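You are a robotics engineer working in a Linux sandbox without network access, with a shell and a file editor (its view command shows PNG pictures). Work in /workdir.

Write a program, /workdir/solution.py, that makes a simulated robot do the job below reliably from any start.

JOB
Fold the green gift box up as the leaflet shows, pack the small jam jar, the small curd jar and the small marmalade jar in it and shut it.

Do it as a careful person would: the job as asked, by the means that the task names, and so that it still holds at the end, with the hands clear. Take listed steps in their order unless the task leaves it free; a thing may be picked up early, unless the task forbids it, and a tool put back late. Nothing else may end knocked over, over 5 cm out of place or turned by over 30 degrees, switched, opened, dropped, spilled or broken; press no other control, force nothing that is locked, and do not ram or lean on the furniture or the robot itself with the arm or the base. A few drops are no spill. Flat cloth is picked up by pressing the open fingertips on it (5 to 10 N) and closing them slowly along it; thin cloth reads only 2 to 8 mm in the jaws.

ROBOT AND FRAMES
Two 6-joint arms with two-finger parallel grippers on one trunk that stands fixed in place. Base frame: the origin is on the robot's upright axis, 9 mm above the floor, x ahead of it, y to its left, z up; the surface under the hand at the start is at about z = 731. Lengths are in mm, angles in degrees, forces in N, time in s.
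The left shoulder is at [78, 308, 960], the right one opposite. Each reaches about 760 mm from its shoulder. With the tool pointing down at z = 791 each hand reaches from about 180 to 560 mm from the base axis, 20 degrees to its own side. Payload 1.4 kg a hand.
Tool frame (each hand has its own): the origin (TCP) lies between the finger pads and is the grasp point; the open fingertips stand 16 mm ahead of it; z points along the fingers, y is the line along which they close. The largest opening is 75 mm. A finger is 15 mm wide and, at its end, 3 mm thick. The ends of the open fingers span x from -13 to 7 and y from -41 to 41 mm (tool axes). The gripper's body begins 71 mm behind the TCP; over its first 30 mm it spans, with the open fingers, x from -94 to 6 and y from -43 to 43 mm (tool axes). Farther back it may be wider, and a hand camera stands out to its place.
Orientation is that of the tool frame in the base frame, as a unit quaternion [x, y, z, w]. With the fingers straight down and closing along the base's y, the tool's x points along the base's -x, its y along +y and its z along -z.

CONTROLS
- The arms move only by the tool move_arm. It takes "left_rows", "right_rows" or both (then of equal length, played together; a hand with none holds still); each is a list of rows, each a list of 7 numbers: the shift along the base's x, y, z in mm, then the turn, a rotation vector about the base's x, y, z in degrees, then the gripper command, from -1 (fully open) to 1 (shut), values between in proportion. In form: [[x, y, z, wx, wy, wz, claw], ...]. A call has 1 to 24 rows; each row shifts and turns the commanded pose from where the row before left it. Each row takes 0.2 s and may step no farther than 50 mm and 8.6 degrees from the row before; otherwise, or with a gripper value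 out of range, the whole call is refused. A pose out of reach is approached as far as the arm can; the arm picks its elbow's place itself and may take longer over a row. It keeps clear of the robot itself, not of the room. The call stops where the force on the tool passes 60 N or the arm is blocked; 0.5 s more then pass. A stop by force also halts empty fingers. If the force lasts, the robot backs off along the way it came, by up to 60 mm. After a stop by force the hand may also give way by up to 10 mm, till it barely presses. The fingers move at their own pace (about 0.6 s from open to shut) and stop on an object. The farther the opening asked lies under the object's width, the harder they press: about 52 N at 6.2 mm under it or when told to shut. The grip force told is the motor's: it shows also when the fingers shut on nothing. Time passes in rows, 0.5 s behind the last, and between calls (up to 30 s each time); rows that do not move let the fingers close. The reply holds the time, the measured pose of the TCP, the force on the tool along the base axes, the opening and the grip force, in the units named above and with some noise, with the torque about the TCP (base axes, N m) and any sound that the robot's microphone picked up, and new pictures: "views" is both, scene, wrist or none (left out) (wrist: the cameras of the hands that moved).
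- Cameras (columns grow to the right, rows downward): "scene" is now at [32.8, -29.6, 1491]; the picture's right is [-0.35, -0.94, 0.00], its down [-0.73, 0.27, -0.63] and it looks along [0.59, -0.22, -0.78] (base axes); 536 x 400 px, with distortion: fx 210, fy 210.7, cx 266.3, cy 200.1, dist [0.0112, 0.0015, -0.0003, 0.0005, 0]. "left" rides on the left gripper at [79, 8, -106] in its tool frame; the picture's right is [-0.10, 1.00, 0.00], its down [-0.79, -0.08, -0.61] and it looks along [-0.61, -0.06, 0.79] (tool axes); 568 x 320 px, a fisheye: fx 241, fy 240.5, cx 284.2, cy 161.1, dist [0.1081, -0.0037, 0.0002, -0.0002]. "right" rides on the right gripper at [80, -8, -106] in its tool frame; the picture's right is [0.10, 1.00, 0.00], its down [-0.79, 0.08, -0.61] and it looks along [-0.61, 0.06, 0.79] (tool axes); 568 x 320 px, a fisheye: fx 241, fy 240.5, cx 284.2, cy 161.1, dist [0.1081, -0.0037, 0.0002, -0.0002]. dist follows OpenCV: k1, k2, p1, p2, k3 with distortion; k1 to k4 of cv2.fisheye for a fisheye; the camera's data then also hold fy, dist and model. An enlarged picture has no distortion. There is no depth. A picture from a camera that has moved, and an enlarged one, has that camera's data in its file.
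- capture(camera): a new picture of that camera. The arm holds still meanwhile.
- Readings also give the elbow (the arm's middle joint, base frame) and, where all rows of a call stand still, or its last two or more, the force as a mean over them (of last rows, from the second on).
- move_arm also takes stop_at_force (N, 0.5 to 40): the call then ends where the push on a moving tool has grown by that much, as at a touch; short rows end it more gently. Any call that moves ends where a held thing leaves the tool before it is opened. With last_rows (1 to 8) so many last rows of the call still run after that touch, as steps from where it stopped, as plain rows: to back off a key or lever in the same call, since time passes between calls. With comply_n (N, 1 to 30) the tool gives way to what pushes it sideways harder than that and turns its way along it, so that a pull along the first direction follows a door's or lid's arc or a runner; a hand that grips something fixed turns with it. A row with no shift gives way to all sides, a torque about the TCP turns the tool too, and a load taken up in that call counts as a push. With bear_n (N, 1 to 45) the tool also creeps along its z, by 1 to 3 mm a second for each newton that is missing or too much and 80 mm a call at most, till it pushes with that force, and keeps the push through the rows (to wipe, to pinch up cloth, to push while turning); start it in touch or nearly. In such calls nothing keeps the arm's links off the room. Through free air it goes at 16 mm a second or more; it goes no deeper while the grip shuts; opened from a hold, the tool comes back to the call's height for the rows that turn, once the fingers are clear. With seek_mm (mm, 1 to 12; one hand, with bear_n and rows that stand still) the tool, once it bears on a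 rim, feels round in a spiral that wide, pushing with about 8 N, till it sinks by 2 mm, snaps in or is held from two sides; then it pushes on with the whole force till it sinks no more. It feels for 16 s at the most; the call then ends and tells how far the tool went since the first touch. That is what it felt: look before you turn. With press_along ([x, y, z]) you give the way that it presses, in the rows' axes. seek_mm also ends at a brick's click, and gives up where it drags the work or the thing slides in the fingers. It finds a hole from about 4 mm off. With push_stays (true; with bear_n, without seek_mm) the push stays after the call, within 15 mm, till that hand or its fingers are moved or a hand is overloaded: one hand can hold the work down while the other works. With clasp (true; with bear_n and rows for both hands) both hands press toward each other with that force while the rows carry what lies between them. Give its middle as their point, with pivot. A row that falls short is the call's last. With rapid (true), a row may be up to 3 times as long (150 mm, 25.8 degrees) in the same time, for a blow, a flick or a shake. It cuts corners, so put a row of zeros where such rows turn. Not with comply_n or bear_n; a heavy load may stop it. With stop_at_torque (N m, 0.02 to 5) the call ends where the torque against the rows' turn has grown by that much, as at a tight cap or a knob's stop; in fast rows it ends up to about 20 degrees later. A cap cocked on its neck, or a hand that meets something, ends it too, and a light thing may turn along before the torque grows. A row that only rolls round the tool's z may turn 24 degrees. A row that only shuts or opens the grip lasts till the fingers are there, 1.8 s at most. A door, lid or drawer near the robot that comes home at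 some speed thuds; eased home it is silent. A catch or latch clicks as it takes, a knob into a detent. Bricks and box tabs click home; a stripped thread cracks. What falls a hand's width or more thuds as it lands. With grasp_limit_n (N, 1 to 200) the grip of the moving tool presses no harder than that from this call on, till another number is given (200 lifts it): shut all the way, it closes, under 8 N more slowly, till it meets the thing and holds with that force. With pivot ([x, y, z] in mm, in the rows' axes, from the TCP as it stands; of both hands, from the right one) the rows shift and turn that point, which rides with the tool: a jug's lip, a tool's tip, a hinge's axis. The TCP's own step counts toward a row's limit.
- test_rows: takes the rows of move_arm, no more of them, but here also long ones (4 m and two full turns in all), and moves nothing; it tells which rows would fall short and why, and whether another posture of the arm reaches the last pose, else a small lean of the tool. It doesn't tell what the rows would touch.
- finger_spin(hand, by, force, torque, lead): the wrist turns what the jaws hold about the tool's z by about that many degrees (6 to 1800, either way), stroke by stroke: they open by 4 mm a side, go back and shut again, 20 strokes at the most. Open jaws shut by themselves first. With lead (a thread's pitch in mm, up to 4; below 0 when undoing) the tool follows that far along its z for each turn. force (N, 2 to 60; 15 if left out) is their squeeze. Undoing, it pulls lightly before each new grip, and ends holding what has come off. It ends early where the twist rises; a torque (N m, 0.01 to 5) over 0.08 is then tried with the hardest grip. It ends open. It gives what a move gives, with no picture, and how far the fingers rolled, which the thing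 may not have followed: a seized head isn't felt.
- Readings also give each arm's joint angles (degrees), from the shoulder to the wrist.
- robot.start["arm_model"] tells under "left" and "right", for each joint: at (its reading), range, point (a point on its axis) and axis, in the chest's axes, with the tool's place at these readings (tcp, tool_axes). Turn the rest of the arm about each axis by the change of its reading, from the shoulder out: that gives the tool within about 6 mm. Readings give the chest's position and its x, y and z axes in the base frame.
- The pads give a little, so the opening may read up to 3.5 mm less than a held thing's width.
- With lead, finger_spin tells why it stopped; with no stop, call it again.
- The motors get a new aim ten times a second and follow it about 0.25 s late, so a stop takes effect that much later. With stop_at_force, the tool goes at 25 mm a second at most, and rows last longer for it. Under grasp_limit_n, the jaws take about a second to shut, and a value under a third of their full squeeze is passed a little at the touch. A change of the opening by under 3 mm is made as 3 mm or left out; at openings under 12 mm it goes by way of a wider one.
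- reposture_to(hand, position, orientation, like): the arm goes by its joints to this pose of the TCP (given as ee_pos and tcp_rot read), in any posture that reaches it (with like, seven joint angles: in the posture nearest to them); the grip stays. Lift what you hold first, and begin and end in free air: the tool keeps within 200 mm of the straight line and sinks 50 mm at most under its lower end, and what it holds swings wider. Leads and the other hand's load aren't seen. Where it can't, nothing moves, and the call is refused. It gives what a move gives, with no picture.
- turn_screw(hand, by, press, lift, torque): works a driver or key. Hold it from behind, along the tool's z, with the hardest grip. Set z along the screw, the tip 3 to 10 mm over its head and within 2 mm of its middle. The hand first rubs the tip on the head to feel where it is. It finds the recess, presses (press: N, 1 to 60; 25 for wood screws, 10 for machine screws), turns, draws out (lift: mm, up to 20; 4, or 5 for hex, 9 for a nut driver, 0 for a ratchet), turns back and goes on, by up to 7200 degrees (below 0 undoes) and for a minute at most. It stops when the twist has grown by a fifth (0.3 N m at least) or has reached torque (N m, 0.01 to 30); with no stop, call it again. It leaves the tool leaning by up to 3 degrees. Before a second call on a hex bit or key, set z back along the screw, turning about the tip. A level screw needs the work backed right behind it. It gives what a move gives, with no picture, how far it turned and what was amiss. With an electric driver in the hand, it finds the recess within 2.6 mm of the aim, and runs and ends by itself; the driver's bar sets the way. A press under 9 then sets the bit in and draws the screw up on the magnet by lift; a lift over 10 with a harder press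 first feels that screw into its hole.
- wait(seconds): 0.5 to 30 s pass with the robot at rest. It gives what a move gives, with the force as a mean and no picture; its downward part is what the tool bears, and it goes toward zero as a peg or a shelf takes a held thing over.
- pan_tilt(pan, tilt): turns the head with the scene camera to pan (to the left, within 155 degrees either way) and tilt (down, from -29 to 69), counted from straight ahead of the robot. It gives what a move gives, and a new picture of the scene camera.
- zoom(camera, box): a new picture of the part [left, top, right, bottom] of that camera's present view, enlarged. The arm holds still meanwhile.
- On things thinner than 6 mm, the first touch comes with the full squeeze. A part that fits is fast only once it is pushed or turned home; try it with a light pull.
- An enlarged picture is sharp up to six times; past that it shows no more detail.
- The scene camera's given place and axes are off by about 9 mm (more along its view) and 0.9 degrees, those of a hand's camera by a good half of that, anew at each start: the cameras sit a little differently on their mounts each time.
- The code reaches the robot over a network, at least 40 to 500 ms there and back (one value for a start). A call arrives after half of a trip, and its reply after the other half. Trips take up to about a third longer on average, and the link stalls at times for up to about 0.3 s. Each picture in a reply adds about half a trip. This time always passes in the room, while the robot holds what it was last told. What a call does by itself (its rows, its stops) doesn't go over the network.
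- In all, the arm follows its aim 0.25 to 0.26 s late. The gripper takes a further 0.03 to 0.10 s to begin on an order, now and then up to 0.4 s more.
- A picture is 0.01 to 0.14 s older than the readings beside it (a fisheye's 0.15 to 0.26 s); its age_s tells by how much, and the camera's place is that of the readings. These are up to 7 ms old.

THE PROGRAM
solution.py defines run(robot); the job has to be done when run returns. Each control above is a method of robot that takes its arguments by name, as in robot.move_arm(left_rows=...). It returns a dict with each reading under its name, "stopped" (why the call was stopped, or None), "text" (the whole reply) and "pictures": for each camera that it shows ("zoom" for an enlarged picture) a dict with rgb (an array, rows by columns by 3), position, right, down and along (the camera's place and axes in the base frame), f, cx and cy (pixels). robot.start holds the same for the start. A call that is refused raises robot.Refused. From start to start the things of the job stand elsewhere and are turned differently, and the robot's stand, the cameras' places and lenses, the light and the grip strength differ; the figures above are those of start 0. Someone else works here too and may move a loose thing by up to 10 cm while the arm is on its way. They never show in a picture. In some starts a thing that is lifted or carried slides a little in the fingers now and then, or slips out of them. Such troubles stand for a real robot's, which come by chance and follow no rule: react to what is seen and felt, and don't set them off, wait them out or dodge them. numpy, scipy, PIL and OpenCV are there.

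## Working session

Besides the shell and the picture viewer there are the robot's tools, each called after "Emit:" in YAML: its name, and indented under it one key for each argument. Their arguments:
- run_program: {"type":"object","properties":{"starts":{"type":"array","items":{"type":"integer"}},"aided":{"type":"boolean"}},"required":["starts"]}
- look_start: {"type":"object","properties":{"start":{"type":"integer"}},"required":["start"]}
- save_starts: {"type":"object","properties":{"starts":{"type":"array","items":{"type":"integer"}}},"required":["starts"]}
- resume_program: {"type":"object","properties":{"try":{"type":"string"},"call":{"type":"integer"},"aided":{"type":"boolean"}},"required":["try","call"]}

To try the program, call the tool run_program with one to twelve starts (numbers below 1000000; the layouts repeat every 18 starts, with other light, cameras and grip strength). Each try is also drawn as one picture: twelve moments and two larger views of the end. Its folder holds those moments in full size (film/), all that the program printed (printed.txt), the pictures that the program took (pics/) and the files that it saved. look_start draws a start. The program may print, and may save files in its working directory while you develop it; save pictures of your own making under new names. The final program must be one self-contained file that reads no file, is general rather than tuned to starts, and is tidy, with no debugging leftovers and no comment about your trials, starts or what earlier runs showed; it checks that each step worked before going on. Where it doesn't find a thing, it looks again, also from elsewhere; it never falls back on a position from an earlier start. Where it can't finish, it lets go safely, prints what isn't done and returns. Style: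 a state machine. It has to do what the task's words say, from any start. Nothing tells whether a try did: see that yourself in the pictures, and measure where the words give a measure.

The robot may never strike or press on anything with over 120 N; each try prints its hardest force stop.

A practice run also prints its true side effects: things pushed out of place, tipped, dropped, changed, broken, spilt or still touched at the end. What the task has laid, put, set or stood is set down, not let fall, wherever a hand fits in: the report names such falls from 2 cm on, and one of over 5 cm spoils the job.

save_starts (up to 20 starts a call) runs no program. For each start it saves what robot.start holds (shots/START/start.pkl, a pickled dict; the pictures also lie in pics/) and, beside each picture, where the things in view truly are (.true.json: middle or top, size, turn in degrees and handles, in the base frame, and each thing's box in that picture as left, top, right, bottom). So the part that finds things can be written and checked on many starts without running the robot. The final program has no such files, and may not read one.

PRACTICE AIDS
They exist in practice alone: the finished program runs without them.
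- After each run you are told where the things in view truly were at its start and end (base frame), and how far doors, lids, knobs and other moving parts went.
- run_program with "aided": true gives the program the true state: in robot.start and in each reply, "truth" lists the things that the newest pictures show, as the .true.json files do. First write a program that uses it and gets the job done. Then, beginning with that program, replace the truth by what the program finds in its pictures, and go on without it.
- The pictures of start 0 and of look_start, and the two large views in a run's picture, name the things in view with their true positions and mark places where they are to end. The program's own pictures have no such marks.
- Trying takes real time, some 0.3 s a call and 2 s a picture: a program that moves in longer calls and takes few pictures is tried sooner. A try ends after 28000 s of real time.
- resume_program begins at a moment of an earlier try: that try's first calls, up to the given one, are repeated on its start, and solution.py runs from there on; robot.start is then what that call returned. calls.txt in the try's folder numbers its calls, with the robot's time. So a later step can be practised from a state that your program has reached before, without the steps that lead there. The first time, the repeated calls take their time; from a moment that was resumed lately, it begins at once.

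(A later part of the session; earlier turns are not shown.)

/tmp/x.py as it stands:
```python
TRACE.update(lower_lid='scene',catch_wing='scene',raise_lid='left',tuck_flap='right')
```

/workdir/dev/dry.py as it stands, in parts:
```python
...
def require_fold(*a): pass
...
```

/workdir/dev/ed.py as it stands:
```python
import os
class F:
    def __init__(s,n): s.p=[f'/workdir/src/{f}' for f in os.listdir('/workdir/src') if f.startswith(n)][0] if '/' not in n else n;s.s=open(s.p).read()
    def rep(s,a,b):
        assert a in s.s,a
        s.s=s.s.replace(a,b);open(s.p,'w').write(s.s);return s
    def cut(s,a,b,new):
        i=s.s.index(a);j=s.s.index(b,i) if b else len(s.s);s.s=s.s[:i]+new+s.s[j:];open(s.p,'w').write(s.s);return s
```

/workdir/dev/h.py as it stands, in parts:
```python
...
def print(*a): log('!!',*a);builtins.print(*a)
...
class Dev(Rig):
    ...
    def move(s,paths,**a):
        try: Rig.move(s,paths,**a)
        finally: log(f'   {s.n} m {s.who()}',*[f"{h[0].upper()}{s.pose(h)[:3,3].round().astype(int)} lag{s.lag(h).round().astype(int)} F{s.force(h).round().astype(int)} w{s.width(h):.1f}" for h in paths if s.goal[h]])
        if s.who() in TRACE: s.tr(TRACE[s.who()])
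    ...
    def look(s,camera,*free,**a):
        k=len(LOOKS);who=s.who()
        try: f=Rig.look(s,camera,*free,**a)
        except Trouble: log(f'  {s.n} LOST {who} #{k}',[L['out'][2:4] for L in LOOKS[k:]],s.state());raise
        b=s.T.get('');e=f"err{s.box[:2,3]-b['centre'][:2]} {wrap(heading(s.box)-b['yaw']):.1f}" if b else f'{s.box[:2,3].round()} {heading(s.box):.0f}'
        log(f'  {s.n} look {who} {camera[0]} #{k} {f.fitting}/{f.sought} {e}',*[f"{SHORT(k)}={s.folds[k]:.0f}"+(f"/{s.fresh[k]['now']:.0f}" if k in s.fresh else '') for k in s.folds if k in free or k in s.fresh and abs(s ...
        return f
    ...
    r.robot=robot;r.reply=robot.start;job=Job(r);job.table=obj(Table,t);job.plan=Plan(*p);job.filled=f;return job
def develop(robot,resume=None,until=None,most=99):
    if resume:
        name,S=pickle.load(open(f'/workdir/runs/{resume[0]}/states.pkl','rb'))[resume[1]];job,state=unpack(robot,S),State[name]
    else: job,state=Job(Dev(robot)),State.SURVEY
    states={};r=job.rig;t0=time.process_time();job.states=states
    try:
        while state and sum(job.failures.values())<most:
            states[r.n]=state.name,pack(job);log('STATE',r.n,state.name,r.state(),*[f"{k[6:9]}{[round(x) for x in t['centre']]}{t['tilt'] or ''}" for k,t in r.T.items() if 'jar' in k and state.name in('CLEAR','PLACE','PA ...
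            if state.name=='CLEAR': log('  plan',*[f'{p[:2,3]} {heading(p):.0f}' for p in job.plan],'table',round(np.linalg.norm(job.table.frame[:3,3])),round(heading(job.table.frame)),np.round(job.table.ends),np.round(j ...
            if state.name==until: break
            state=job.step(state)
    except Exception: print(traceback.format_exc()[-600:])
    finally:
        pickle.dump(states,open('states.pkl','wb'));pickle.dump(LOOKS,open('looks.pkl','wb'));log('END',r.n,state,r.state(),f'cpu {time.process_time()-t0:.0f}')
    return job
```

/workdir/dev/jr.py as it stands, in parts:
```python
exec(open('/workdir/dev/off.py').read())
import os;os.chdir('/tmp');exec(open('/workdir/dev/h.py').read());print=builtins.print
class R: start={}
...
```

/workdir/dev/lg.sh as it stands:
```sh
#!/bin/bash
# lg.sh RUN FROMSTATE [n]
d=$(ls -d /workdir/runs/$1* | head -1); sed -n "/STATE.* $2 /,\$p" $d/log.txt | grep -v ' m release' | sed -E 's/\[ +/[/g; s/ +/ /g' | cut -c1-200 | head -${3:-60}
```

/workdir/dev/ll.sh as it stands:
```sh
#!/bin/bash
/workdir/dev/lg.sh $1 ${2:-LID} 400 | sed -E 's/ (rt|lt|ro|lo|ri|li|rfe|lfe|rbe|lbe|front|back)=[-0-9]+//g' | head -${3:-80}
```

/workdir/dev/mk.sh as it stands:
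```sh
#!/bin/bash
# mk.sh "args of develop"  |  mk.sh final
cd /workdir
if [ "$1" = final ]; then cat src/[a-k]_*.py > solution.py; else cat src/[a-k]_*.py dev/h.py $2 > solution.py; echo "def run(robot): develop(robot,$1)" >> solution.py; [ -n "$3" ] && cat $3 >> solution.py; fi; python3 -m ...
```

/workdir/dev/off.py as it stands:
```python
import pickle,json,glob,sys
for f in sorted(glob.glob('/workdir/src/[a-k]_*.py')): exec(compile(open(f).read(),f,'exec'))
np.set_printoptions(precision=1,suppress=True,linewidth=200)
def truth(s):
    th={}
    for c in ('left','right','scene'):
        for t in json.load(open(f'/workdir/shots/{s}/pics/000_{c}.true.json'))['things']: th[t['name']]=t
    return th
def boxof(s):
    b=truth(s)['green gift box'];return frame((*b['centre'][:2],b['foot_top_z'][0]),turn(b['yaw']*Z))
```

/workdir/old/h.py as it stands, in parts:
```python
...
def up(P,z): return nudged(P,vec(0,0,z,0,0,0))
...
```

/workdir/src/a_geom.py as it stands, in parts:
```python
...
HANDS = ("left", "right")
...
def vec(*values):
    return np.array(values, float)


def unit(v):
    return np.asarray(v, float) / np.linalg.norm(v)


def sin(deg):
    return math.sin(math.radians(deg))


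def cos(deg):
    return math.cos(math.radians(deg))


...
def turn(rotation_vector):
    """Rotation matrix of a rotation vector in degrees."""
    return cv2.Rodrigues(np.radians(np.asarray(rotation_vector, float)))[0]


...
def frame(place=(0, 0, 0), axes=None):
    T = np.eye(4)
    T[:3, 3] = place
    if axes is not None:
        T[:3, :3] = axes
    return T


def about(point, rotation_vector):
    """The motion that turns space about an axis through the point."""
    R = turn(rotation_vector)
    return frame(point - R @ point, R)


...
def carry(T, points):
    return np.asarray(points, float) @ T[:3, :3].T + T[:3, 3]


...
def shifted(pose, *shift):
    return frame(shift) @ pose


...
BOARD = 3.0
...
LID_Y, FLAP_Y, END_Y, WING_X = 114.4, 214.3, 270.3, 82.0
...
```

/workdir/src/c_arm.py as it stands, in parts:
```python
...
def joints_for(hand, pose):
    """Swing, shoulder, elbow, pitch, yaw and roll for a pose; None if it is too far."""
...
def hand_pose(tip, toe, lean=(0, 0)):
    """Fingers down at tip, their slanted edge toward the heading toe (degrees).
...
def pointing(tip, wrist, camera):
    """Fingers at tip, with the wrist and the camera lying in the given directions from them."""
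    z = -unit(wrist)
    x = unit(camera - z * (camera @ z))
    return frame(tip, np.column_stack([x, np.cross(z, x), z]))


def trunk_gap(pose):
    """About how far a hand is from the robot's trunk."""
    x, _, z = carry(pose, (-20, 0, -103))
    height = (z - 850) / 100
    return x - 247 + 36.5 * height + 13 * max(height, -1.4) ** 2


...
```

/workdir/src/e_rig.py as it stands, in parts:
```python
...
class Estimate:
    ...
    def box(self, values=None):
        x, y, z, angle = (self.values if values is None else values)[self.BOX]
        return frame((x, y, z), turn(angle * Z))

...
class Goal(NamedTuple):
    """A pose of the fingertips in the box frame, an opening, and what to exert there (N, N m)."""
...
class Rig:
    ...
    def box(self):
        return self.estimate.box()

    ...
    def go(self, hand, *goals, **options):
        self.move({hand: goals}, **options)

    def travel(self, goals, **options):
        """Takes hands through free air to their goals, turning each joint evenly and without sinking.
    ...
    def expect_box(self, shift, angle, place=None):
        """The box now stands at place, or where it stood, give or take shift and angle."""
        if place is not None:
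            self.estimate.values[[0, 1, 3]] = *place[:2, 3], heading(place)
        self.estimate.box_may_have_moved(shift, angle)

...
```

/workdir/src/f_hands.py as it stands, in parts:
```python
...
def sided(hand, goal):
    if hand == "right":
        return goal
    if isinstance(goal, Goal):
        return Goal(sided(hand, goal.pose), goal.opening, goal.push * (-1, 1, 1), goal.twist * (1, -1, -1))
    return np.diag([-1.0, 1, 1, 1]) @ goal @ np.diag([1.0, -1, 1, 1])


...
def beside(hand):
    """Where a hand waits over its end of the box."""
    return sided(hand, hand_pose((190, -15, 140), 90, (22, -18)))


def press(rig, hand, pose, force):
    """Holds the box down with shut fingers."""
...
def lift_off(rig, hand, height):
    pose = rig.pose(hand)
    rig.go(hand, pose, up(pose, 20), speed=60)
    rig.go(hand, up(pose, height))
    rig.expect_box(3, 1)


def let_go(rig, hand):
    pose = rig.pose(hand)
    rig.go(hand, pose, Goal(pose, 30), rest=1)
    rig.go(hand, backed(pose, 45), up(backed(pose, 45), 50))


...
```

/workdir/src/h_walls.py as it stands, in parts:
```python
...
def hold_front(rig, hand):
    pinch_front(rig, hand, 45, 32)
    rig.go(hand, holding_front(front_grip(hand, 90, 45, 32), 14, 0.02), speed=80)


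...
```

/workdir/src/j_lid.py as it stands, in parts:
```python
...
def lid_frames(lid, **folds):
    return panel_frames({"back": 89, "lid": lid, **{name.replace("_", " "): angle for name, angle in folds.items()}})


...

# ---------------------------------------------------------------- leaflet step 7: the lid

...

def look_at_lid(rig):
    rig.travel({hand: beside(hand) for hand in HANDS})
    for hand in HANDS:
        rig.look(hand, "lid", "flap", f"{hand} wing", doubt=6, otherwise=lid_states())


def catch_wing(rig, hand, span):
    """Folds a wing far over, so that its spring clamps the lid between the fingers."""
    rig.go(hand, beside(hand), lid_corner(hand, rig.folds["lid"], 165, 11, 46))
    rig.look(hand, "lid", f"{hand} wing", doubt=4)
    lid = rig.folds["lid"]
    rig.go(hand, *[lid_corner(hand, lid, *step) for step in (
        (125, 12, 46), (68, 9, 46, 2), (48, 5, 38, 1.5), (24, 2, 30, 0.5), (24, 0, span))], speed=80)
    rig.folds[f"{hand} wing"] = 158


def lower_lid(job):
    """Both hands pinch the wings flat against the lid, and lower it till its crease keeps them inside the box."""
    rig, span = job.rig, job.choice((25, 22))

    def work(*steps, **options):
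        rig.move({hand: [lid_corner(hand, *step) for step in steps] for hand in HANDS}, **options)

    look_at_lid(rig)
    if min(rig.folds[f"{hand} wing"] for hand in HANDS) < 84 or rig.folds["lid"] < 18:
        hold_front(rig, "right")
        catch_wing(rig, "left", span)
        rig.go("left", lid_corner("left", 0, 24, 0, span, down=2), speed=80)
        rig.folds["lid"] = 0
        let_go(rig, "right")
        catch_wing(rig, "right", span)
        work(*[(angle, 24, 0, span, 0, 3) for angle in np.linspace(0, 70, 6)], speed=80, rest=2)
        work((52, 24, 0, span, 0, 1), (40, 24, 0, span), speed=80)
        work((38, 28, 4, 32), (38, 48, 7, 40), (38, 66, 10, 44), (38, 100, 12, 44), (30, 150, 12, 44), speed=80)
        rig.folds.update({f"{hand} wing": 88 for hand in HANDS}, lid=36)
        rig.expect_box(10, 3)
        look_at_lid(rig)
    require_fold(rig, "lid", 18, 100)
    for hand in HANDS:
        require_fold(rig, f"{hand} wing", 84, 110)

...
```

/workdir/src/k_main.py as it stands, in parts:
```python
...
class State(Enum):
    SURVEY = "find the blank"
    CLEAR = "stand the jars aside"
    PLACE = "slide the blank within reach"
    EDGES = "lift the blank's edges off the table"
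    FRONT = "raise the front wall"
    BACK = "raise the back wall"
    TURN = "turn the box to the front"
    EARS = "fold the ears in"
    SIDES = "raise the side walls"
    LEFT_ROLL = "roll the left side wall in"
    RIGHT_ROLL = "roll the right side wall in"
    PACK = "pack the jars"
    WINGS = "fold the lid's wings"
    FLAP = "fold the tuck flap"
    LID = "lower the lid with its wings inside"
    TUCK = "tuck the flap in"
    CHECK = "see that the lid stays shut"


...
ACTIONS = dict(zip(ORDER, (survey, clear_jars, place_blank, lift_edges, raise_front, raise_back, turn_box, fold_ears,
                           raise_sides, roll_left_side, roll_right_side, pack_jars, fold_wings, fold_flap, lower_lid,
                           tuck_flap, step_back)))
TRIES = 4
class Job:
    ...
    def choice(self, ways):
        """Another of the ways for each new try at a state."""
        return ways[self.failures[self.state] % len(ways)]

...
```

```bash
cd /workdir && python3 - <<'E'
import sys;sys.path.insert(0,'dev')
from ed import F
f=F('j_')
f.cut('# ---------------------------------------------------------------- leaflet step 7',None,'''def look_at_lid(rig):
    rig.travel({hand: beside(hand) for hand in HANDS})
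    for hand in HANDS:
        rig.look(hand, "lid", "flap", f"{hand} wing", doubt=7)


def lid_corner(hand, lid, x, gap, span, inward=0.0):
    """One finger behind the lid, the other on the outside of its wing."""
    tip = vec(x, LID_Y + np.interp(x, (24, 50), (51, 62)), -gap)
    pose = (lid_frames(lid)["lid"] @ about(tip, np.interp(x, (24, 165), (10, -2)) * Y)
            @ pointing(tip + span / 2 * Z, vec(cos(33), sin(33), 0), Y))
    return sided(hand, Goal(pose, span, -inward * X))


def crease_wings(job):
    """Each wing is folded nearly onto the lid, so that it springs back to just past square.

    The first hand keeps its wing folded, and so steadies the box for the second.
    """
    rig, span = job.rig, job.choice((24, 20, 17))
    way = ((125, 12, 46), (68, 9, 46, 2), (48, 5, 38, 1.5), (24, 2, 30, 0.5), (24, 0, span))
    hold_front(rig, "right")
    for hand in HANDS:
        rig.go(hand, beside(hand), lid_corner(hand, rig.folds["lid"], 165, 11, 46))
        rig.look(hand, "lid", f"{hand} wing", doubt=4)
        rig.go(hand, *[lid_corner(hand, rig.folds["lid"], *step) for step in way], lid_corner(hand, 6, *way[-1]),
               speed=80, rest=1)
        rig.folds.update({f"{hand} wing": 158, "lid": 2})
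        if hand == "left":
            let_go(rig, "right")
    rig.move({hand: [lid_corner(hand, 0, *step) for step in way[::-1]] + [beside(hand)] for hand in HANDS}, speed=80)
    rig.folds.update({f"{hand} wing": 92 for hand in HANDS}, lid=-4)
    rig.expect_box(10, 3)
    look_at_lid(rig)
    for hand in HANDS:
        require_fold(rig, f"{hand} wing", 86, 115)


# ---------------------------------------------------------------- leaflet step 7: the lid

def astride_flap(lid, flap, reach, closing=0.0, folding=0.0, span=None):
    """One finger over the lid, the other on the flap or, with a span, level in front of it."""
    frames = lid_frames(lid, flap=flap)
    rear = carry(frames["lid"], (40, LID_Y + 60, -2))
    fore = rear - span * vec(0, cos(6), sin(6)) if span else carry(frames["flap"], (40, FLAP_Y + reach, -1))
    if fore[2] > rear[2]:
        rear = fore + 55 * Y
    across = unit(fore - rear)
    wrist = vec(0.45, 0, 1) - across * across[2]
    return Goal(pointing((rear + fore) / 2, wrist, X), float(np.linalg.norm(fore - rear)),
                closing * frames["lid"][:3, 2] + folding * frames["flap"][:3, 2])


def raise_lid(rig, hand):
    """Lifts the lid by a finger under its flap, so that the flap's edge will pass over the front wall."""
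    def under(lid, x, gap, force=0.0):
        T = lid_frames(lid, flap=rig.folds["flap"])["flap"]
        return Goal(hand_pose(carry(T, (x, FLAP_Y + 26, BOARD + gap)), 90, (58, -12)), 0, -force * T[:3, 2])

    lid = rig.folds["lid"]
    rig.go(hand, under(lid, 125, -5), under(lid, 95, 14))
    rig.go(hand, under(lid, 62, 16), under(36, 62, 10, 1.5), None, under(46, 62, 16), under(46, 125, 5), speed=60)
    rig.folds["lid"] = 47


def shut_lid(job):
    """While the other hand holds the box, the flap is squeezed toward the lid and led down inside the front wall."""
    rig, hand, other = job.rig, "right", "left"
    rig.travel({side: beside(side) for side in HANDS})
    press(rig, other, sided(other, hand_pose((89, -12, 66), 70, (28, -8))), 16)
    if rig.folds["lid"] > 52:
        raise_lid(rig, hand)
    above = up(astride_flap(rig.folds["lid"], rig.folds["flap"], 30).pose, 25)
    rig.go(hand, Goal(shifted(above, 100, 0, 0), 55), above)
    rig.look(hand, "lid", "flap")
    lid, flap = rig.folds["lid"], rig.folds["flap"]
    low = max(lid, 40)
    rig.go(hand, *map(astride_flap, np.linspace(lid, low, 4), np.linspace(flap, 82, 4), [32] * 4, [0] * 4,
                      np.linspace(0, 1 + (low - lid) / 30, 4)), speed=60, rest=1)
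    for step in ((low + 2, 102, 36, 0.5, 3), (low + 3, 126, 38, 2.5, 5),
                 (64, 120, 38, 4, 5), (76, 100, 0, 4, 0, 55), (90, 90, 0, 4, 0, 55), (91, 90, 0, 14, 0, 55)):
        rig.go(hand, astride_flap(*step), speed=60, rest=2)
    rig.go(hand, Goal(rig.pose(hand), 65))
    for side in (hand, other):
        lift_off(rig, side, 80)
    rig.folds.update(lid=90, flap=90)
    look_at_lid(rig)
    require_fold(rig, "lid", 82, 100)
''')
f=F('k_')
f.rep('''    LID = "lower the lid with its wings inside"
    TUCK = "tuck the flap in"
''','''    CREASE = "crease the wings till they stand square"
    LID = "shut the lid"
''')
f.rep('''fold_flap, lower_lid,
                           tuck_flap, step_back''','''fold_flap,
                           crease_wings, shut_lid, step_back''')
f=F('dev/h.py')
f.rep('def develop(robot,resume=None,until=None,most=99):','def develop(robot,resume=None,until=None,most=99,at=None):')
f.rep('State[name]','State[at or name]')
E
cat > /tmp/v.py <<'E'
exec(open('/workdir/dev/off.py').read())
Bs=[frame((bx,by,736),turn(a*Z)) for bx,by,a in ((380,0,-90),(440,0,-90),(400,20,-85),(400,20,-95),(400,-20,-85))]
def rng(p):
    q=np.array([joints_for('right',B@p) if joints_for('right',B@p) is not None else np.full(6,999) for B in Bs])[:,2:];return f"{q.min(0).round().astype(int)}..{q.max(0).round().astype(int)} t{min(trunk_gap(B@p) for B in Bs):.0f}"
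E
cp /tmp/v.py dev/rng.py; cat >> /tmp/v.py <<'E'
for l in (-12,0,15,25,40):
  p=astride_flap(l,63,30).pose
  for t in (0,12,24): q=about(p[:3,3],t*X)@p;print('astride',l,t,rng(q),rng(up(q,25)),rng(shifted(q,100,0,25)))
E
python3 /tmp/v.py
```

```text
astride -12 0 [ 31  67 -22 -67]..[999 999 999 999] t315 [ 36  74 -22 -67]..[999 999 999 999] t336 [ 31  70 -24 -79]..[ 68  89 -22 -64] t336
astride -12 12 [ 58  48 -18 -66]..[ 80  57 -12 -52] t292 [ 50  53 -18 -66]..[ 75  64 -12 -52] t313 [ 67  52 -22 -79]..[ 88  61 -17 -63] t313
astride -12 24 [ 80  30 -12 -66]..[ 97  36  -4 -53] t266 [ 75  35 -12 -66]..[ 93  41  -4 -53] t287 [ 88  34 -19 -79]..[104  40 -10 -63] t287
astride 0 0 [ 39  62 -22 -65]..[ 70  77 -19 -51] t288 [ 22  68 -22 -65]..[ 64  88 -19 -51] t309 [ 52  66 -24 -79]..[ 78  79 -22 -62] t309
astride 0 12 [ 69  45 -17 -65]..[ 88  52 -11 -50] t265 [ 63  50 -17 -65]..[ 83  58 -11 -50] t286 [ 77  49 -21 -78]..[ 95  57 -16 -62] t286
astride 0 24 [ 88  28 -11 -65]..[103  33  -3 -51] t240 [ 84  33 -11 -65]..[ 99  38  -3 -51] t260 [ 96  32 -19 -78]..[111  38  -9 -62] t260
astride 15 0 [ 60  56 -22 -64]..[ 82  66 -19 -48] t251 [ 53  61 -22 -64]..[ 77  72 -19 -48] t271 [ 69  60 -24 -78]..[ 89  70 -21 -60] t271
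astride 15 12 [ 81  40 -16 -63]..[ 97  46 -10 -48] t228 [ 76  45 -16 -63]..[ 93  51 -10 -48] t248 [ 89  45 -21 -77]..[104  52 -15 -59] t248
astride 15 24 [ 97  24 -10 -63]..[111  28  -1 -49] t203 [ 93  30 -10 -63]..[107  33  -1 -49] t222 [105  29 -18 -77]..[118  34  -8 -59] t222
astride 25 0 [ 69  51 -22 -63]..[ 89  60 -18 -47] t225 [ 64  57 -22 -63]..[ 84  65 -18 -47] t245 [ 78  56 -24 -77]..[ 96  65 -21 -59] t245
astride 25 12 [ 88  36 -16 -62]..[103  41  -9 -46] t202 [ 83  41 -16 -62]..[ 99  47  -9 -46] t222 [ 96  41 -21 -77]..[111  48 -14 -58] t222
astride 25 24 [103  21 -10 -62]..[116  24   0 -47] t177 [ 99  26 -10 -62]..[112  29   0 -47] t196 [111  26 -18 -76]..[124  31  -7 -58] t196
astride 40 0 [ 81  44 -22 -61]..[ 98  52 -18 -45] t187 [ 77  49 -22 -61]..[ 94  57 -18 -45] t205 [ 89  49 -24 -77]..[106  59 -21 -57] t205
astride 40 12 [ 97  30 -15 -60]..[111  35  -8 -44] t164 [ 93  35 -15 -60]..[107  40  -8 -44] t182 [105  35 -21 -76]..[119  42 -14 -56] t182
astride 40 24 [111  15  -8 -60]..[123  18   2 -45] t140 [108  21  -8 -60]..[119  23   2 -45] t157 [120  21 -17 -75]..[132  26  -5 -56] t157
```

```bash
cd /workdir && python3 - <<'E'
import sys;sys.path.insert(0,'dev')
from ed import F
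f=F('j_')
f.cut('def look_at_lid(','def astride_flap(','''# ---------------------------------------------------------------- leaflet step 7: the lid

def look_at_lid(rig):
    rig.travel({hand: beside(hand) for hand in HANDS})
    for hand in HANDS:
        rig.look(hand, "lid", "flap", f"{hand} wing", doubt=7)


def lid_corner(hand, lid, lean, x, gap, span, inward=0.0, down=0.0, rise=33):
    """One finger behind the lid, the other on the outside of its wing."""
    T, tip = lid_frames(lid)["lid"], vec(x, LID_Y + 63, -gap)
    pose = T @ about(tip, lean * Y) @ pointing(tip + span / 2 * Z, vec(cos(rise), sin(rise), 0), Y)
    return sided(hand, Goal(pose, span, -inward * X - down * Z))


def hold_end(rig, hand):
    press(rig, hand, sided(hand, hand_pose((89, -12, 66), 70, (26, -8))), 16)


def lower_lid(job):
    """Each hand folds a wing far over, so that its spring clamps the lid, and both lead the wings into the box.

    One hand then holds the box while the other creases the lid, which would else spring open again.
    """
    rig, hand, other = job.rig, "right", "left"
    way = ((0, 125, 13, 46), (5, 68, 9, 46, 2), (8, 52, 5, 36, 2), (8, 50, 0, 25, 1.5))

    def clamp(side, lid, down):
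        return lid_corner(side, lid, *way[-1], down)

    hold_front(rig, hand)
    for side in (other, hand):
        rig.go(side, beside(side), lid_corner(side, rig.folds["lid"], -2, 165, 11, 46))
        rig.look(side, "lid", f"{side} wing", doubt=4)
        rig.go(side, *[lid_corner(side, rig.folds["lid"], *step) for step in way], clamp(side, 2, 2), speed=80)
        rig.folds.update({f"{side} wing": 148, "lid": 0})
        if side == other:
            let_go(rig, hand)
    rig.move({side: [clamp(side, lid, 3) for lid in np.linspace(2, 56, 5)] for side in HANDS}, speed=80)
    rig.go(other, *[lid_corner(other, 50, 20, *step[1:4]) for step in way[-2::-1]], beside(other), speed=80)
    rig.folds.update({f"{other} wing": 88, "lid": 45})
    rig.expect_box(10, 3)
    rig.look(other, "lid", f"{other} wing", doubt=6)
    require_fold(rig, f"{other} wing", 80, 110)
    hold_end(rig, other)
    rig.go(hand, *[lid_corner(hand, *step) for step in (
        (52, 20, 56, 2, 38, 1, 3), (58, 35, 60, 3, 50, 0, 4), (76, 50, 58, 3, 62, 0, 4, 25))], speed=80, rest=2)
    rig.go(hand, *[lid_corner(hand, *step) for step in (
        (52, 50, 62, 7, 64, 0, 0, 25), (42, 50, 70, 9, 66, 0, 0, 28), (42, 45, 140, 33, 66, 0, 0, 28))],
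           beside(hand), speed=80)
    rig.folds.update({f"{hand} wing": 88, "lid": 40})
    rig.look(hand, "lid", "flap", f"{hand} wing", doubt=6)
    lift_off(rig, other, 60)
    require_fold(rig, "lid", 28, 80)
    require_fold(rig, f"{hand} wing", 80, 110)


''')
f.rep('''    if fore[2] > rear[2]:
        rear = fore + 55 * Y
''','''    rear[2] = max(rear[2], fore[2] - 10)
''')
f.rep('def shut_lid','def tuck_flap')
f.rep('''    press(rig, other, sided(other, hand_pose((89, -12, 66), 70, (28, -8))), 16)
''','''    hold_end(rig, other)
''')
f.cut('    rig.go(hand, *map(astride_flap','''        rig.go(hand, astride_flap(*step)''','''    for step in ((lid, flap, 30), (low, 82, 32, 0, 1), (low + 1, 102, 36, 0.5, 3), (low + 2, 126, 38, 2.5, 5),
                 (64, 120, 38, 4, 5), (76, 100, 0, 4, 0, 55), (90, 90, 0, 4, 0, 55), (91, 90, 0, 14, 0, 55)):
''')
f=F('k_')
f.rep('''    CREASE = "crease the wings till they stand square"
    LID = "shut the lid"
''','''    LID = "lower the lid with its wings inside"
    TUCK = "tuck the flap in"
''')
f.rep('crease_wings, shut_lid','lower_lid, tuck_flap')
E
echo "TRACE.update(lower_lid='scene',raise_lid='left',tuck_flap='right')" > /tmp/x.py; dev/mk.sh "resume=('100_start8',442),most=1" /tmp/x.py
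```

```text
(no output)
```

Emit:
resume_program:
  try: "100_start8"
  call: 442
  aided: true

```text
start 8: the program ran to its end; ended at 1024 s after 42 calls; force stops 0; side effects: none; picture: runs/106_start8/film.png
truly, at the start (base frame, mm): green gift box middle [406.0, -49.0, 736.0], turned -120.0 degrees; small jam jar middle [627.0, 232.0, 754.0], turned -98.0 degrees; green gift box inside top [409.0, -51.0, 737.0], turned -120.0 degrees; small curd jar middle [550.0, 155.0, 754.0], turned 148.0 degrees; small marmalade jar middle [455.0, -306.0, 754.0], turned -94.0 degrees; green gift box right wall top middle [327.0, -187.0, 736.0], turned to -0.0 degrees (shut 90.0, open 0.0); green gift box right inner wall middle [310.0, -217.0, 736.0], turned to -0.0 degrees (shut 90.0, open 0.0); green gift box right outer wall middle [344.0, -157.0, 736.0], turned to -0.0 degrees (shut 90.0, open 0.0); green gift box right back ear middle [421.0, -187.0, 736.0], turned to 0.0 degrees (shut 90.0, open 0.0); green gift box right front ear middle [279.0, -106.0, 736.0], turned to -0.0 degrees (shut 90.0, open 0.0); green gift box right lid wing middle [497.0, -221.0, 736.0], turned to 0.0 degrees (shut 90.0, open 0.0); green gift box back wall middle [478.0, -90.0, 736.0], turned to -0.0 degrees (shut 90.0, open 0.0); green gift box front wall middle [334.0, -8.0, 736.0], turned to 0.0 degrees (shut 90.0, open 0.0); green gift box lid middle [549.0, -130.0, 736.0], turned to -0.0 degrees (shut 90.0, open 0.0); green gift box tuck flap middle [616.0, -169.0, 736.0], turned to -0.0 degrees (shut 90.0, open 0.0); green gift box left back ear middle [533.0, 9.0, 736.0], turned to 0.0 degrees (shut 90.0, open 0.0)
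truly, at the end (base frame, mm): green gift box middle [380.0, 8.0, 736.0], turned -89.0 degrees; small jam jar middle [404.0, 7.0, 757.0], turned 171.0 degrees; green gift box inside top [384.0, 8.0, 737.0], turned -89.0 degrees; small curd jar middle [383.0, 57.0, 757.0], turned 80.0 degrees; small marmalade jar middle [383.0, -43.0, 757.0], turned -2.0 degrees; green gift box tuck flap middle [359.0, 7.0, 889.0], turned to 62.7 degrees (shut 90.0, open 0.0); green gift box left lid wing middle [388.0, 90.0, 833.0], turned to 88.2 degrees (shut 90.0, open 0.0); green gift box left wall top middle [379.0, 98.0, 798.0], turned to 93.8 degrees (shut 90.0, open 0.0); green gift box lid middle [409.0, 8.0, 844.0], turned to 25.5 degrees (shut 90.0, open 0.0); green gift box right lid wing middle [389.0, -77.0, 833.0], turned to 84.3 degrees (shut 90.0, open 0.0); green gift box left outer wall middle [379.0, 101.0, 767.0], turned to 89.6 degrees (shut 90.0, open 0.0); green gift box left inner wall middle [379.0, 94.0, 768.0], turned to 85.5 degrees (shut 90.0, open 0.0); green gift box right wall top middle [381.0, -83.0, 799.0], turned to 92.4 degrees (shut 90.0, open 0.0); green gift box front wall middle [329.0, 7.0, 767.0], turned to 90.2 degrees (shut 90.0, open 0.0); green gift box back wall middle [431.0, 8.0, 767.0], turned to 90.7 degrees (shut 90.0, open 0.0); green gift box right outer wall middle [381.0, -86.0, 767.0], turned to 89.6 degrees (shut 90.0, open 0.0)
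truly, parts that move: green gift box right wall top turns from 90 (shut) to 0 (open) degrees: -0 at the start, -0 to 92.4 on the way, 92.4 at the end; green gift box right inner wall turns from 90 (shut) to 0 (open) degrees: -0 at the start, -0 to 86.9 on the way, 86.9 at the end; green gift box right outer wall turns from 90 (shut) to 0 (open) degrees: -0 at the start, -0 to 89.6 on the way, 89.6 at the end; green gift box right back ear turns from 90 (shut) to 0 (open) degrees: 0 at the start, 0 to 0 on the way, 0 at the end; green gift box right front ear turns from 90 (shut) to 0 (open) degrees: -0 at the start, -0 to -0 on the way, -0 at the end; green gift box right lid wing turns from 90 (shut) to 0 (open) degrees: 0 at the start, 0 to 141.8 on the way, 84.3 at the end; green gift box back wall turns from 90 (shut) to 0 (open) degrees: -0 at the start, -0 to 91.2 on the way, 90.7 at the end; green gift box front wall turns from 90 (shut) to 0 (open) degrees: 0 at the start, 0 to 90.9 on the way, 90.2 at the end
Trying to lower the lid with its wings inside: the lid panel stands at 27 degrees.
```

```bash
cd /workdir && dev/ll.sh 106 LID | grep -v 'm press\|lift_off\|let_go' | tail -n +8
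```

```text
 > 449 box 384 3 -89 lw=54 rw=54 lid=-6
 450 look lower_lid l #1 136/148 err[-4.1 1.9] 0.7 lid=-6/-6 lw=53/54
 451 m lower_lid L[-53 42 125] lag[1 -1 2] F[1 -1 -2] w24.6
 > 452 box 384 2 -89 lw=144 flap=63 rw=54
 456 m lower_lid R[163 44 129] lag[1 -1 -1] F[1 0 0] w44.5
 > 457 box 384 2 -89 lw=143 flap=63 rw=54
 458 look lower_lid r #2 152/172 err[-4.1 2.6] 0.6 lid=-1/-1 rw=53/54
 459 m lower_lid R[54 42 126] lag[-2 -1 1] F[-3 0 -2] w25.9
 > 460 box 382 8 -89 lw=149 rw=141 lid=-3 flap=63
 461 m lower_lid L[-53 -6 86] lag[1 1 5] F[1 0 -2] w24.8 R[53 -7 86] lag[-1 2 5] F[-2 0 -2] w23.4
 > 462 box 381 8 -88 lw=149 rw=142 lid=54 flap=63
 463 m lower_lid L[-190 -13 141] lag[0 -2 -1] F[-1 0 1] w45.9
 > 464 box 381 8 -89 rw=141 lid=52 flap=63 lw=88
 465 look lower_lid l #3 197/222 err[-3.7 -1.5] -0.3 lid=51/52 lw=88/88
 467 look press l #4 179/213 err[-4.3 -1.1] -0.2
 470 m lower_lid R[71 -9 84] lag[11 -3 -18] F[-1 2 -9] w61.0
 > 471 box 380 8 -90 lw=88 rw=88 lid=54 flap=63
 472 m lower_lid R[191 -14 141] lag[-1 -1 -1] F[0 0 -1] w67.2
 > 473 box 380 8 -90 lw=88 lid=26 flap=63 rw=84
 474 look lower_lid r #5 183/221 err[-4.1 3.4] 0.7 lid=27/26 flap=62/63 rw=84/84
!! Trying to lower the lid with its wings inside: the lid panel stands at 27 degrees.
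END 484 State.LID box 380 8 -89 flap=63 lw=88 lid=26 rw=84 cpu 11
```

```bash
cd /workdir && python3 - <<'E'
import sys;sys.path.insert(0,'dev')
from ed import F
f=F('j_')
f.rep('(52, 20, 56, 2, 38, 1, 3), (58, 35, 60, 3, 50, 0, 4), (76, 50, 58, 3, 62, 0, 4, 25))','(50, 20, 56, 2, 38, 1, 2.5), (50, 45, 60, 3, 62, 0, 2.5), (56, 55, 60, 3, 70, 0, 3, 28),\n        (78, 55, 60, 3, 70, 0, 4, 22))')
f.rep('(52, 50, 62, 7, 64, 0, 0, 25), (42, 50, 70, 9, 66, 0, 0, 28), (42, 45, 140, 33, 66, 0, 0, 28)','(52, 55, 62, 7, 70, 0, 0, 25), (42, 50, 70, 9, 70, 0, 0, 28), (42, 45, 140, 33, 70, 0, 0, 28)')
E
echo "TRACE.update(lower_lid='scene',raise_lid='left',tuck_flap='right')" > /tmp/x.py; dev/mk.sh "resume=('100_start8',442),most=1" /tmp/x.py
```

```text
(no output)
```

Emit:
resume_program:
  try: "100_start8"
  call: 442
  aided: true

```text
start 8: the program ran to its end; ended at 1095 s after 77 calls; force stops 0; side effects: none; picture: runs/107_start8/film.png
truly, at the start (base frame, mm): green gift box middle [406.0, -49.0, 736.0], turned -120.0 degrees; small jam jar middle [627.0, 232.0, 754.0], turned -98.0 degrees; green gift box inside top [409.0, -51.0, 737.0], turned -120.0 degrees; small curd jar middle [550.0, 155.0, 754.0], turned 148.0 degrees; small marmalade jar middle [455.0, -306.0, 754.0], turned -94.0 degrees; green gift box right wall top middle [327.0, -187.0, 736.0], turned to -0.0 degrees (shut 90.0, open 0.0); green gift box right inner wall middle [310.0, -217.0, 736.0], turned to -0.0 degrees (shut 90.0, open 0.0); green gift box right outer wall middle [344.0, -157.0, 736.0], turned to -0.0 degrees (shut 90.0, open 0.0); green gift box right back ear middle [421.0, -187.0, 736.0], turned to 0.0 degrees (shut 90.0, open 0.0);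 green gift box right front ear middle [279.0, -106.0, 736.0], turned to -0.0 degrees (shut 90.0, open 0.0); green gift box right lid wing middle [497.0, -221.0, 736.0], turned to 0.0 degrees (shut 90.0, open 0.0); green gift box back wall middle [478.0, -90.0, 736.0], turned to -0.0 degrees (shut 90.0, open 0.0); green gift box front wall middle [334.0, -8.0, 736.0], turned to 0.0 degrees (shut 90.0, open 0.0); green gift box lid middle [549.0, -130.0, 736.0], turned to -0.0 degrees (shut 90.0, open 0.0); green gift box tuck flap middle [616.0, -169.0, 736.0], turned to -0.0 degrees (shut 90.0, open 0.0); green gift box left back ear middle [533.0, 9.0, 736.0], turned to 0.0 degrees (shut 90.0, open 0.0)
truly, at the end (base frame, mm): green gift box middle [395.0, 10.0, 736.0], turned -81.0 degrees; small jam jar middle [417.0, 12.0, 757.0], turned 178.0 degrees; small marmalade jar middle [402.0, -40.0, 757.0], turned 6.0 degrees; green gift box left lid wing middle [378.0, 91.0, 809.0], turned to 88.2 degrees (shut 90.0, open 0.0); green gift box left wall top middle [380.0, 99.0, 798.0], turned to 93.8 degrees (shut 90.0, open 0.0)
truly, parts that move: green gift box right wall top turns from 90 (shut) to 0 (open) degrees: -0 at the start, -0 to 92.4 on the way, 92.4 at the end; green gift box right inner wall turns from 90 (shut) to 0 (open) degrees: -0 at the start, -0 to 86.9 on the way, 86.9 at the end; green gift box right outer wall turns from 90 (shut) to 0 (open) degrees: -0 at the start, -0 to 89.6 on the way, 89.6 at the end; green gift box right back ear turns from 90 (shut) to 0 (open) degrees: 0 at the start, 0 to 0 on the way, 0 at the end; green gift box right front ear turns from 90 (shut) to 0 (open) degrees: -0 at the start, -0 to -0 on the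 way, -0 at the end; green gift box right lid wing turns from 90 (shut) to 0 (open) degrees: 0 at the start, 0 to 141.9 on the way, 88.2 at the end; green gift box back wall turns from 90 (shut) to 0 (open) degrees: -0 at the start, -0 to 91.2 on the way, 90.9 at the end; green gift box front wall turns from 90 (shut) to 0 (open) degrees: 0 at the start, 0 to 91.2 on the way, 90.6 at the end
Trying to see that the lid stays shut: the lid panel stands at 70 degrees.
```

```bash
cd /workdir && dev/ll.sh 107 LID | grep -v 'm press\|lift_off\|let_go' | tail -n +23
```

```text
 470 m lower_lid R[89 -4 65] lag[0 -8 -2] F[1 -1 -4] w70.6
 > 471 box 381 7 -89 rw=89 lw=89 lid=68 flap=63
 472 m lower_lid R[190 -15 141] lag[0 0 -1] F[0 0 0] w70.3
 > 473 box 381 7 -89 lw=88 lid=36 flap=63 rw=88
 474 look lower_lid r #5 186/236 err[-3.7 3.3] -0.1 lid=35/36 flap=62/63 rw=86/88
STATE 476 TUCK box 381 7 -89 lw=87 flap=63 lid=36 rw=87
 477 m tuck_flap L[-190 -17 139] lag[0 2 1] F[0 0 0] w0.0 R[190 -15 141] lag[0 0 -1] F[0 0 -1] w70.3
 > 478 box 381 7 -89 rw=87 lw=87 flap=63 lid=36
 480 look press l #6 258/303 err[-3.6 -0.9] 0.1
 483 m tuck_flap R[39 -5 166] lag[1 -1 -1] F[0 0 -1] w55.6
 > 484 box 381 6 -89 lw=87 flap=63 lid=36 rw=87
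 485 look tuck_flap r #7 92/117 err[-3.7 1.5] 0.3 lid=35/36 flap=63/63
 486 m tuck_flap R[39 -7 141] lag[1 1 0] F[0 0 -2] w55.6
 > 487 box 381 6 -89 lw=87 flap=63 rw=87 lid=36
 488 m tuck_flap R[40 -14 122] lag[0 3 1] F[0 1 -2] w55.8
 > 489 box 381 6 -89 lw=88 flap=73 rw=88 lid=44
 490 m tuck_flap R[42 -13 112] lag[-2 4 2] F[0 2 -2] w52.9
 > 491 box 382 6 -89 lw=88 flap=89 rw=88 lid=50
 492 m tuck_flap R[45 -5 105] lag[-5 1 3] F[0 3 -2] w40.6
 > 493 box 393 9 -82 lw=88 flap=93 rw=88 lid=57
 494 m tuck_flap R[46 -18 80] lag[-6 0 3] F[0 3 -2] w43.6
 > 495 box 393 9 -82 lw=89 flap=90 rw=89 lid=71
 496 m tuck_flap R[44 -29 77] lag[-4 -3 3] F[0 -2 -3] w53.2
 > 497 box 393 9 -82 lw=89 flap=63 rw=89 lid=78
 498 m tuck_flap R[45 -31 68] lag[-5 -3 -2] F[-2 0 -8] w56.2
 > 499 box 393 9 -82 lw=89 flap=53 rw=89 lid=86
 500 m tuck_flap R[47 -34 64] lag[-7 -1 1] F[-2 0 -16] w56.2
 > 501 box 393 9 -82 lw=89 flap=44 rw=89 lid=87
 502 m tuck_flap R[46 -31 67] lag[1 -3 -3] F[-1 1 -3] w65.2
 > 503 box 395 10 -81 lw=89 flap=45 rw=89 lid=86
 508 m look_at_lid L[-191 -15 139] lag[1 0 1] F[-1 0 1] w0.0 R[189 -15 140] lag[1 0 0] F[0 0 1] w65.2
 509 look look_at_lid l #8 133/181 err[-4.2 0.6] 0.9 lid=90/53 flap=90/51 lw=86/88
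 510 look look_at_lid r #10 127/170 err[-3.4 1.3] 0.0 lid=85/53 flap=81/51 rw=86/88
STATE 510 CHECK box 395 10 -81 lw=88 rw=88 flap=51 lid=53
 511 m find_box_again L[-445 -71 241] lag[0 -2 -1] F[0 0 1] w0.0 R[424 -210 240] lag[0 -1 0] F[0 0 2] w65.2
 513 look find_box_again s #12 168/198 err[-1.8 0.4] 0.5 lid=70
!! Trying to see that the lid stays shut: the lid panel stands at 70 degrees.
END 519 State.CHECK box 395 10 -81 lw=88 cpu 31
```

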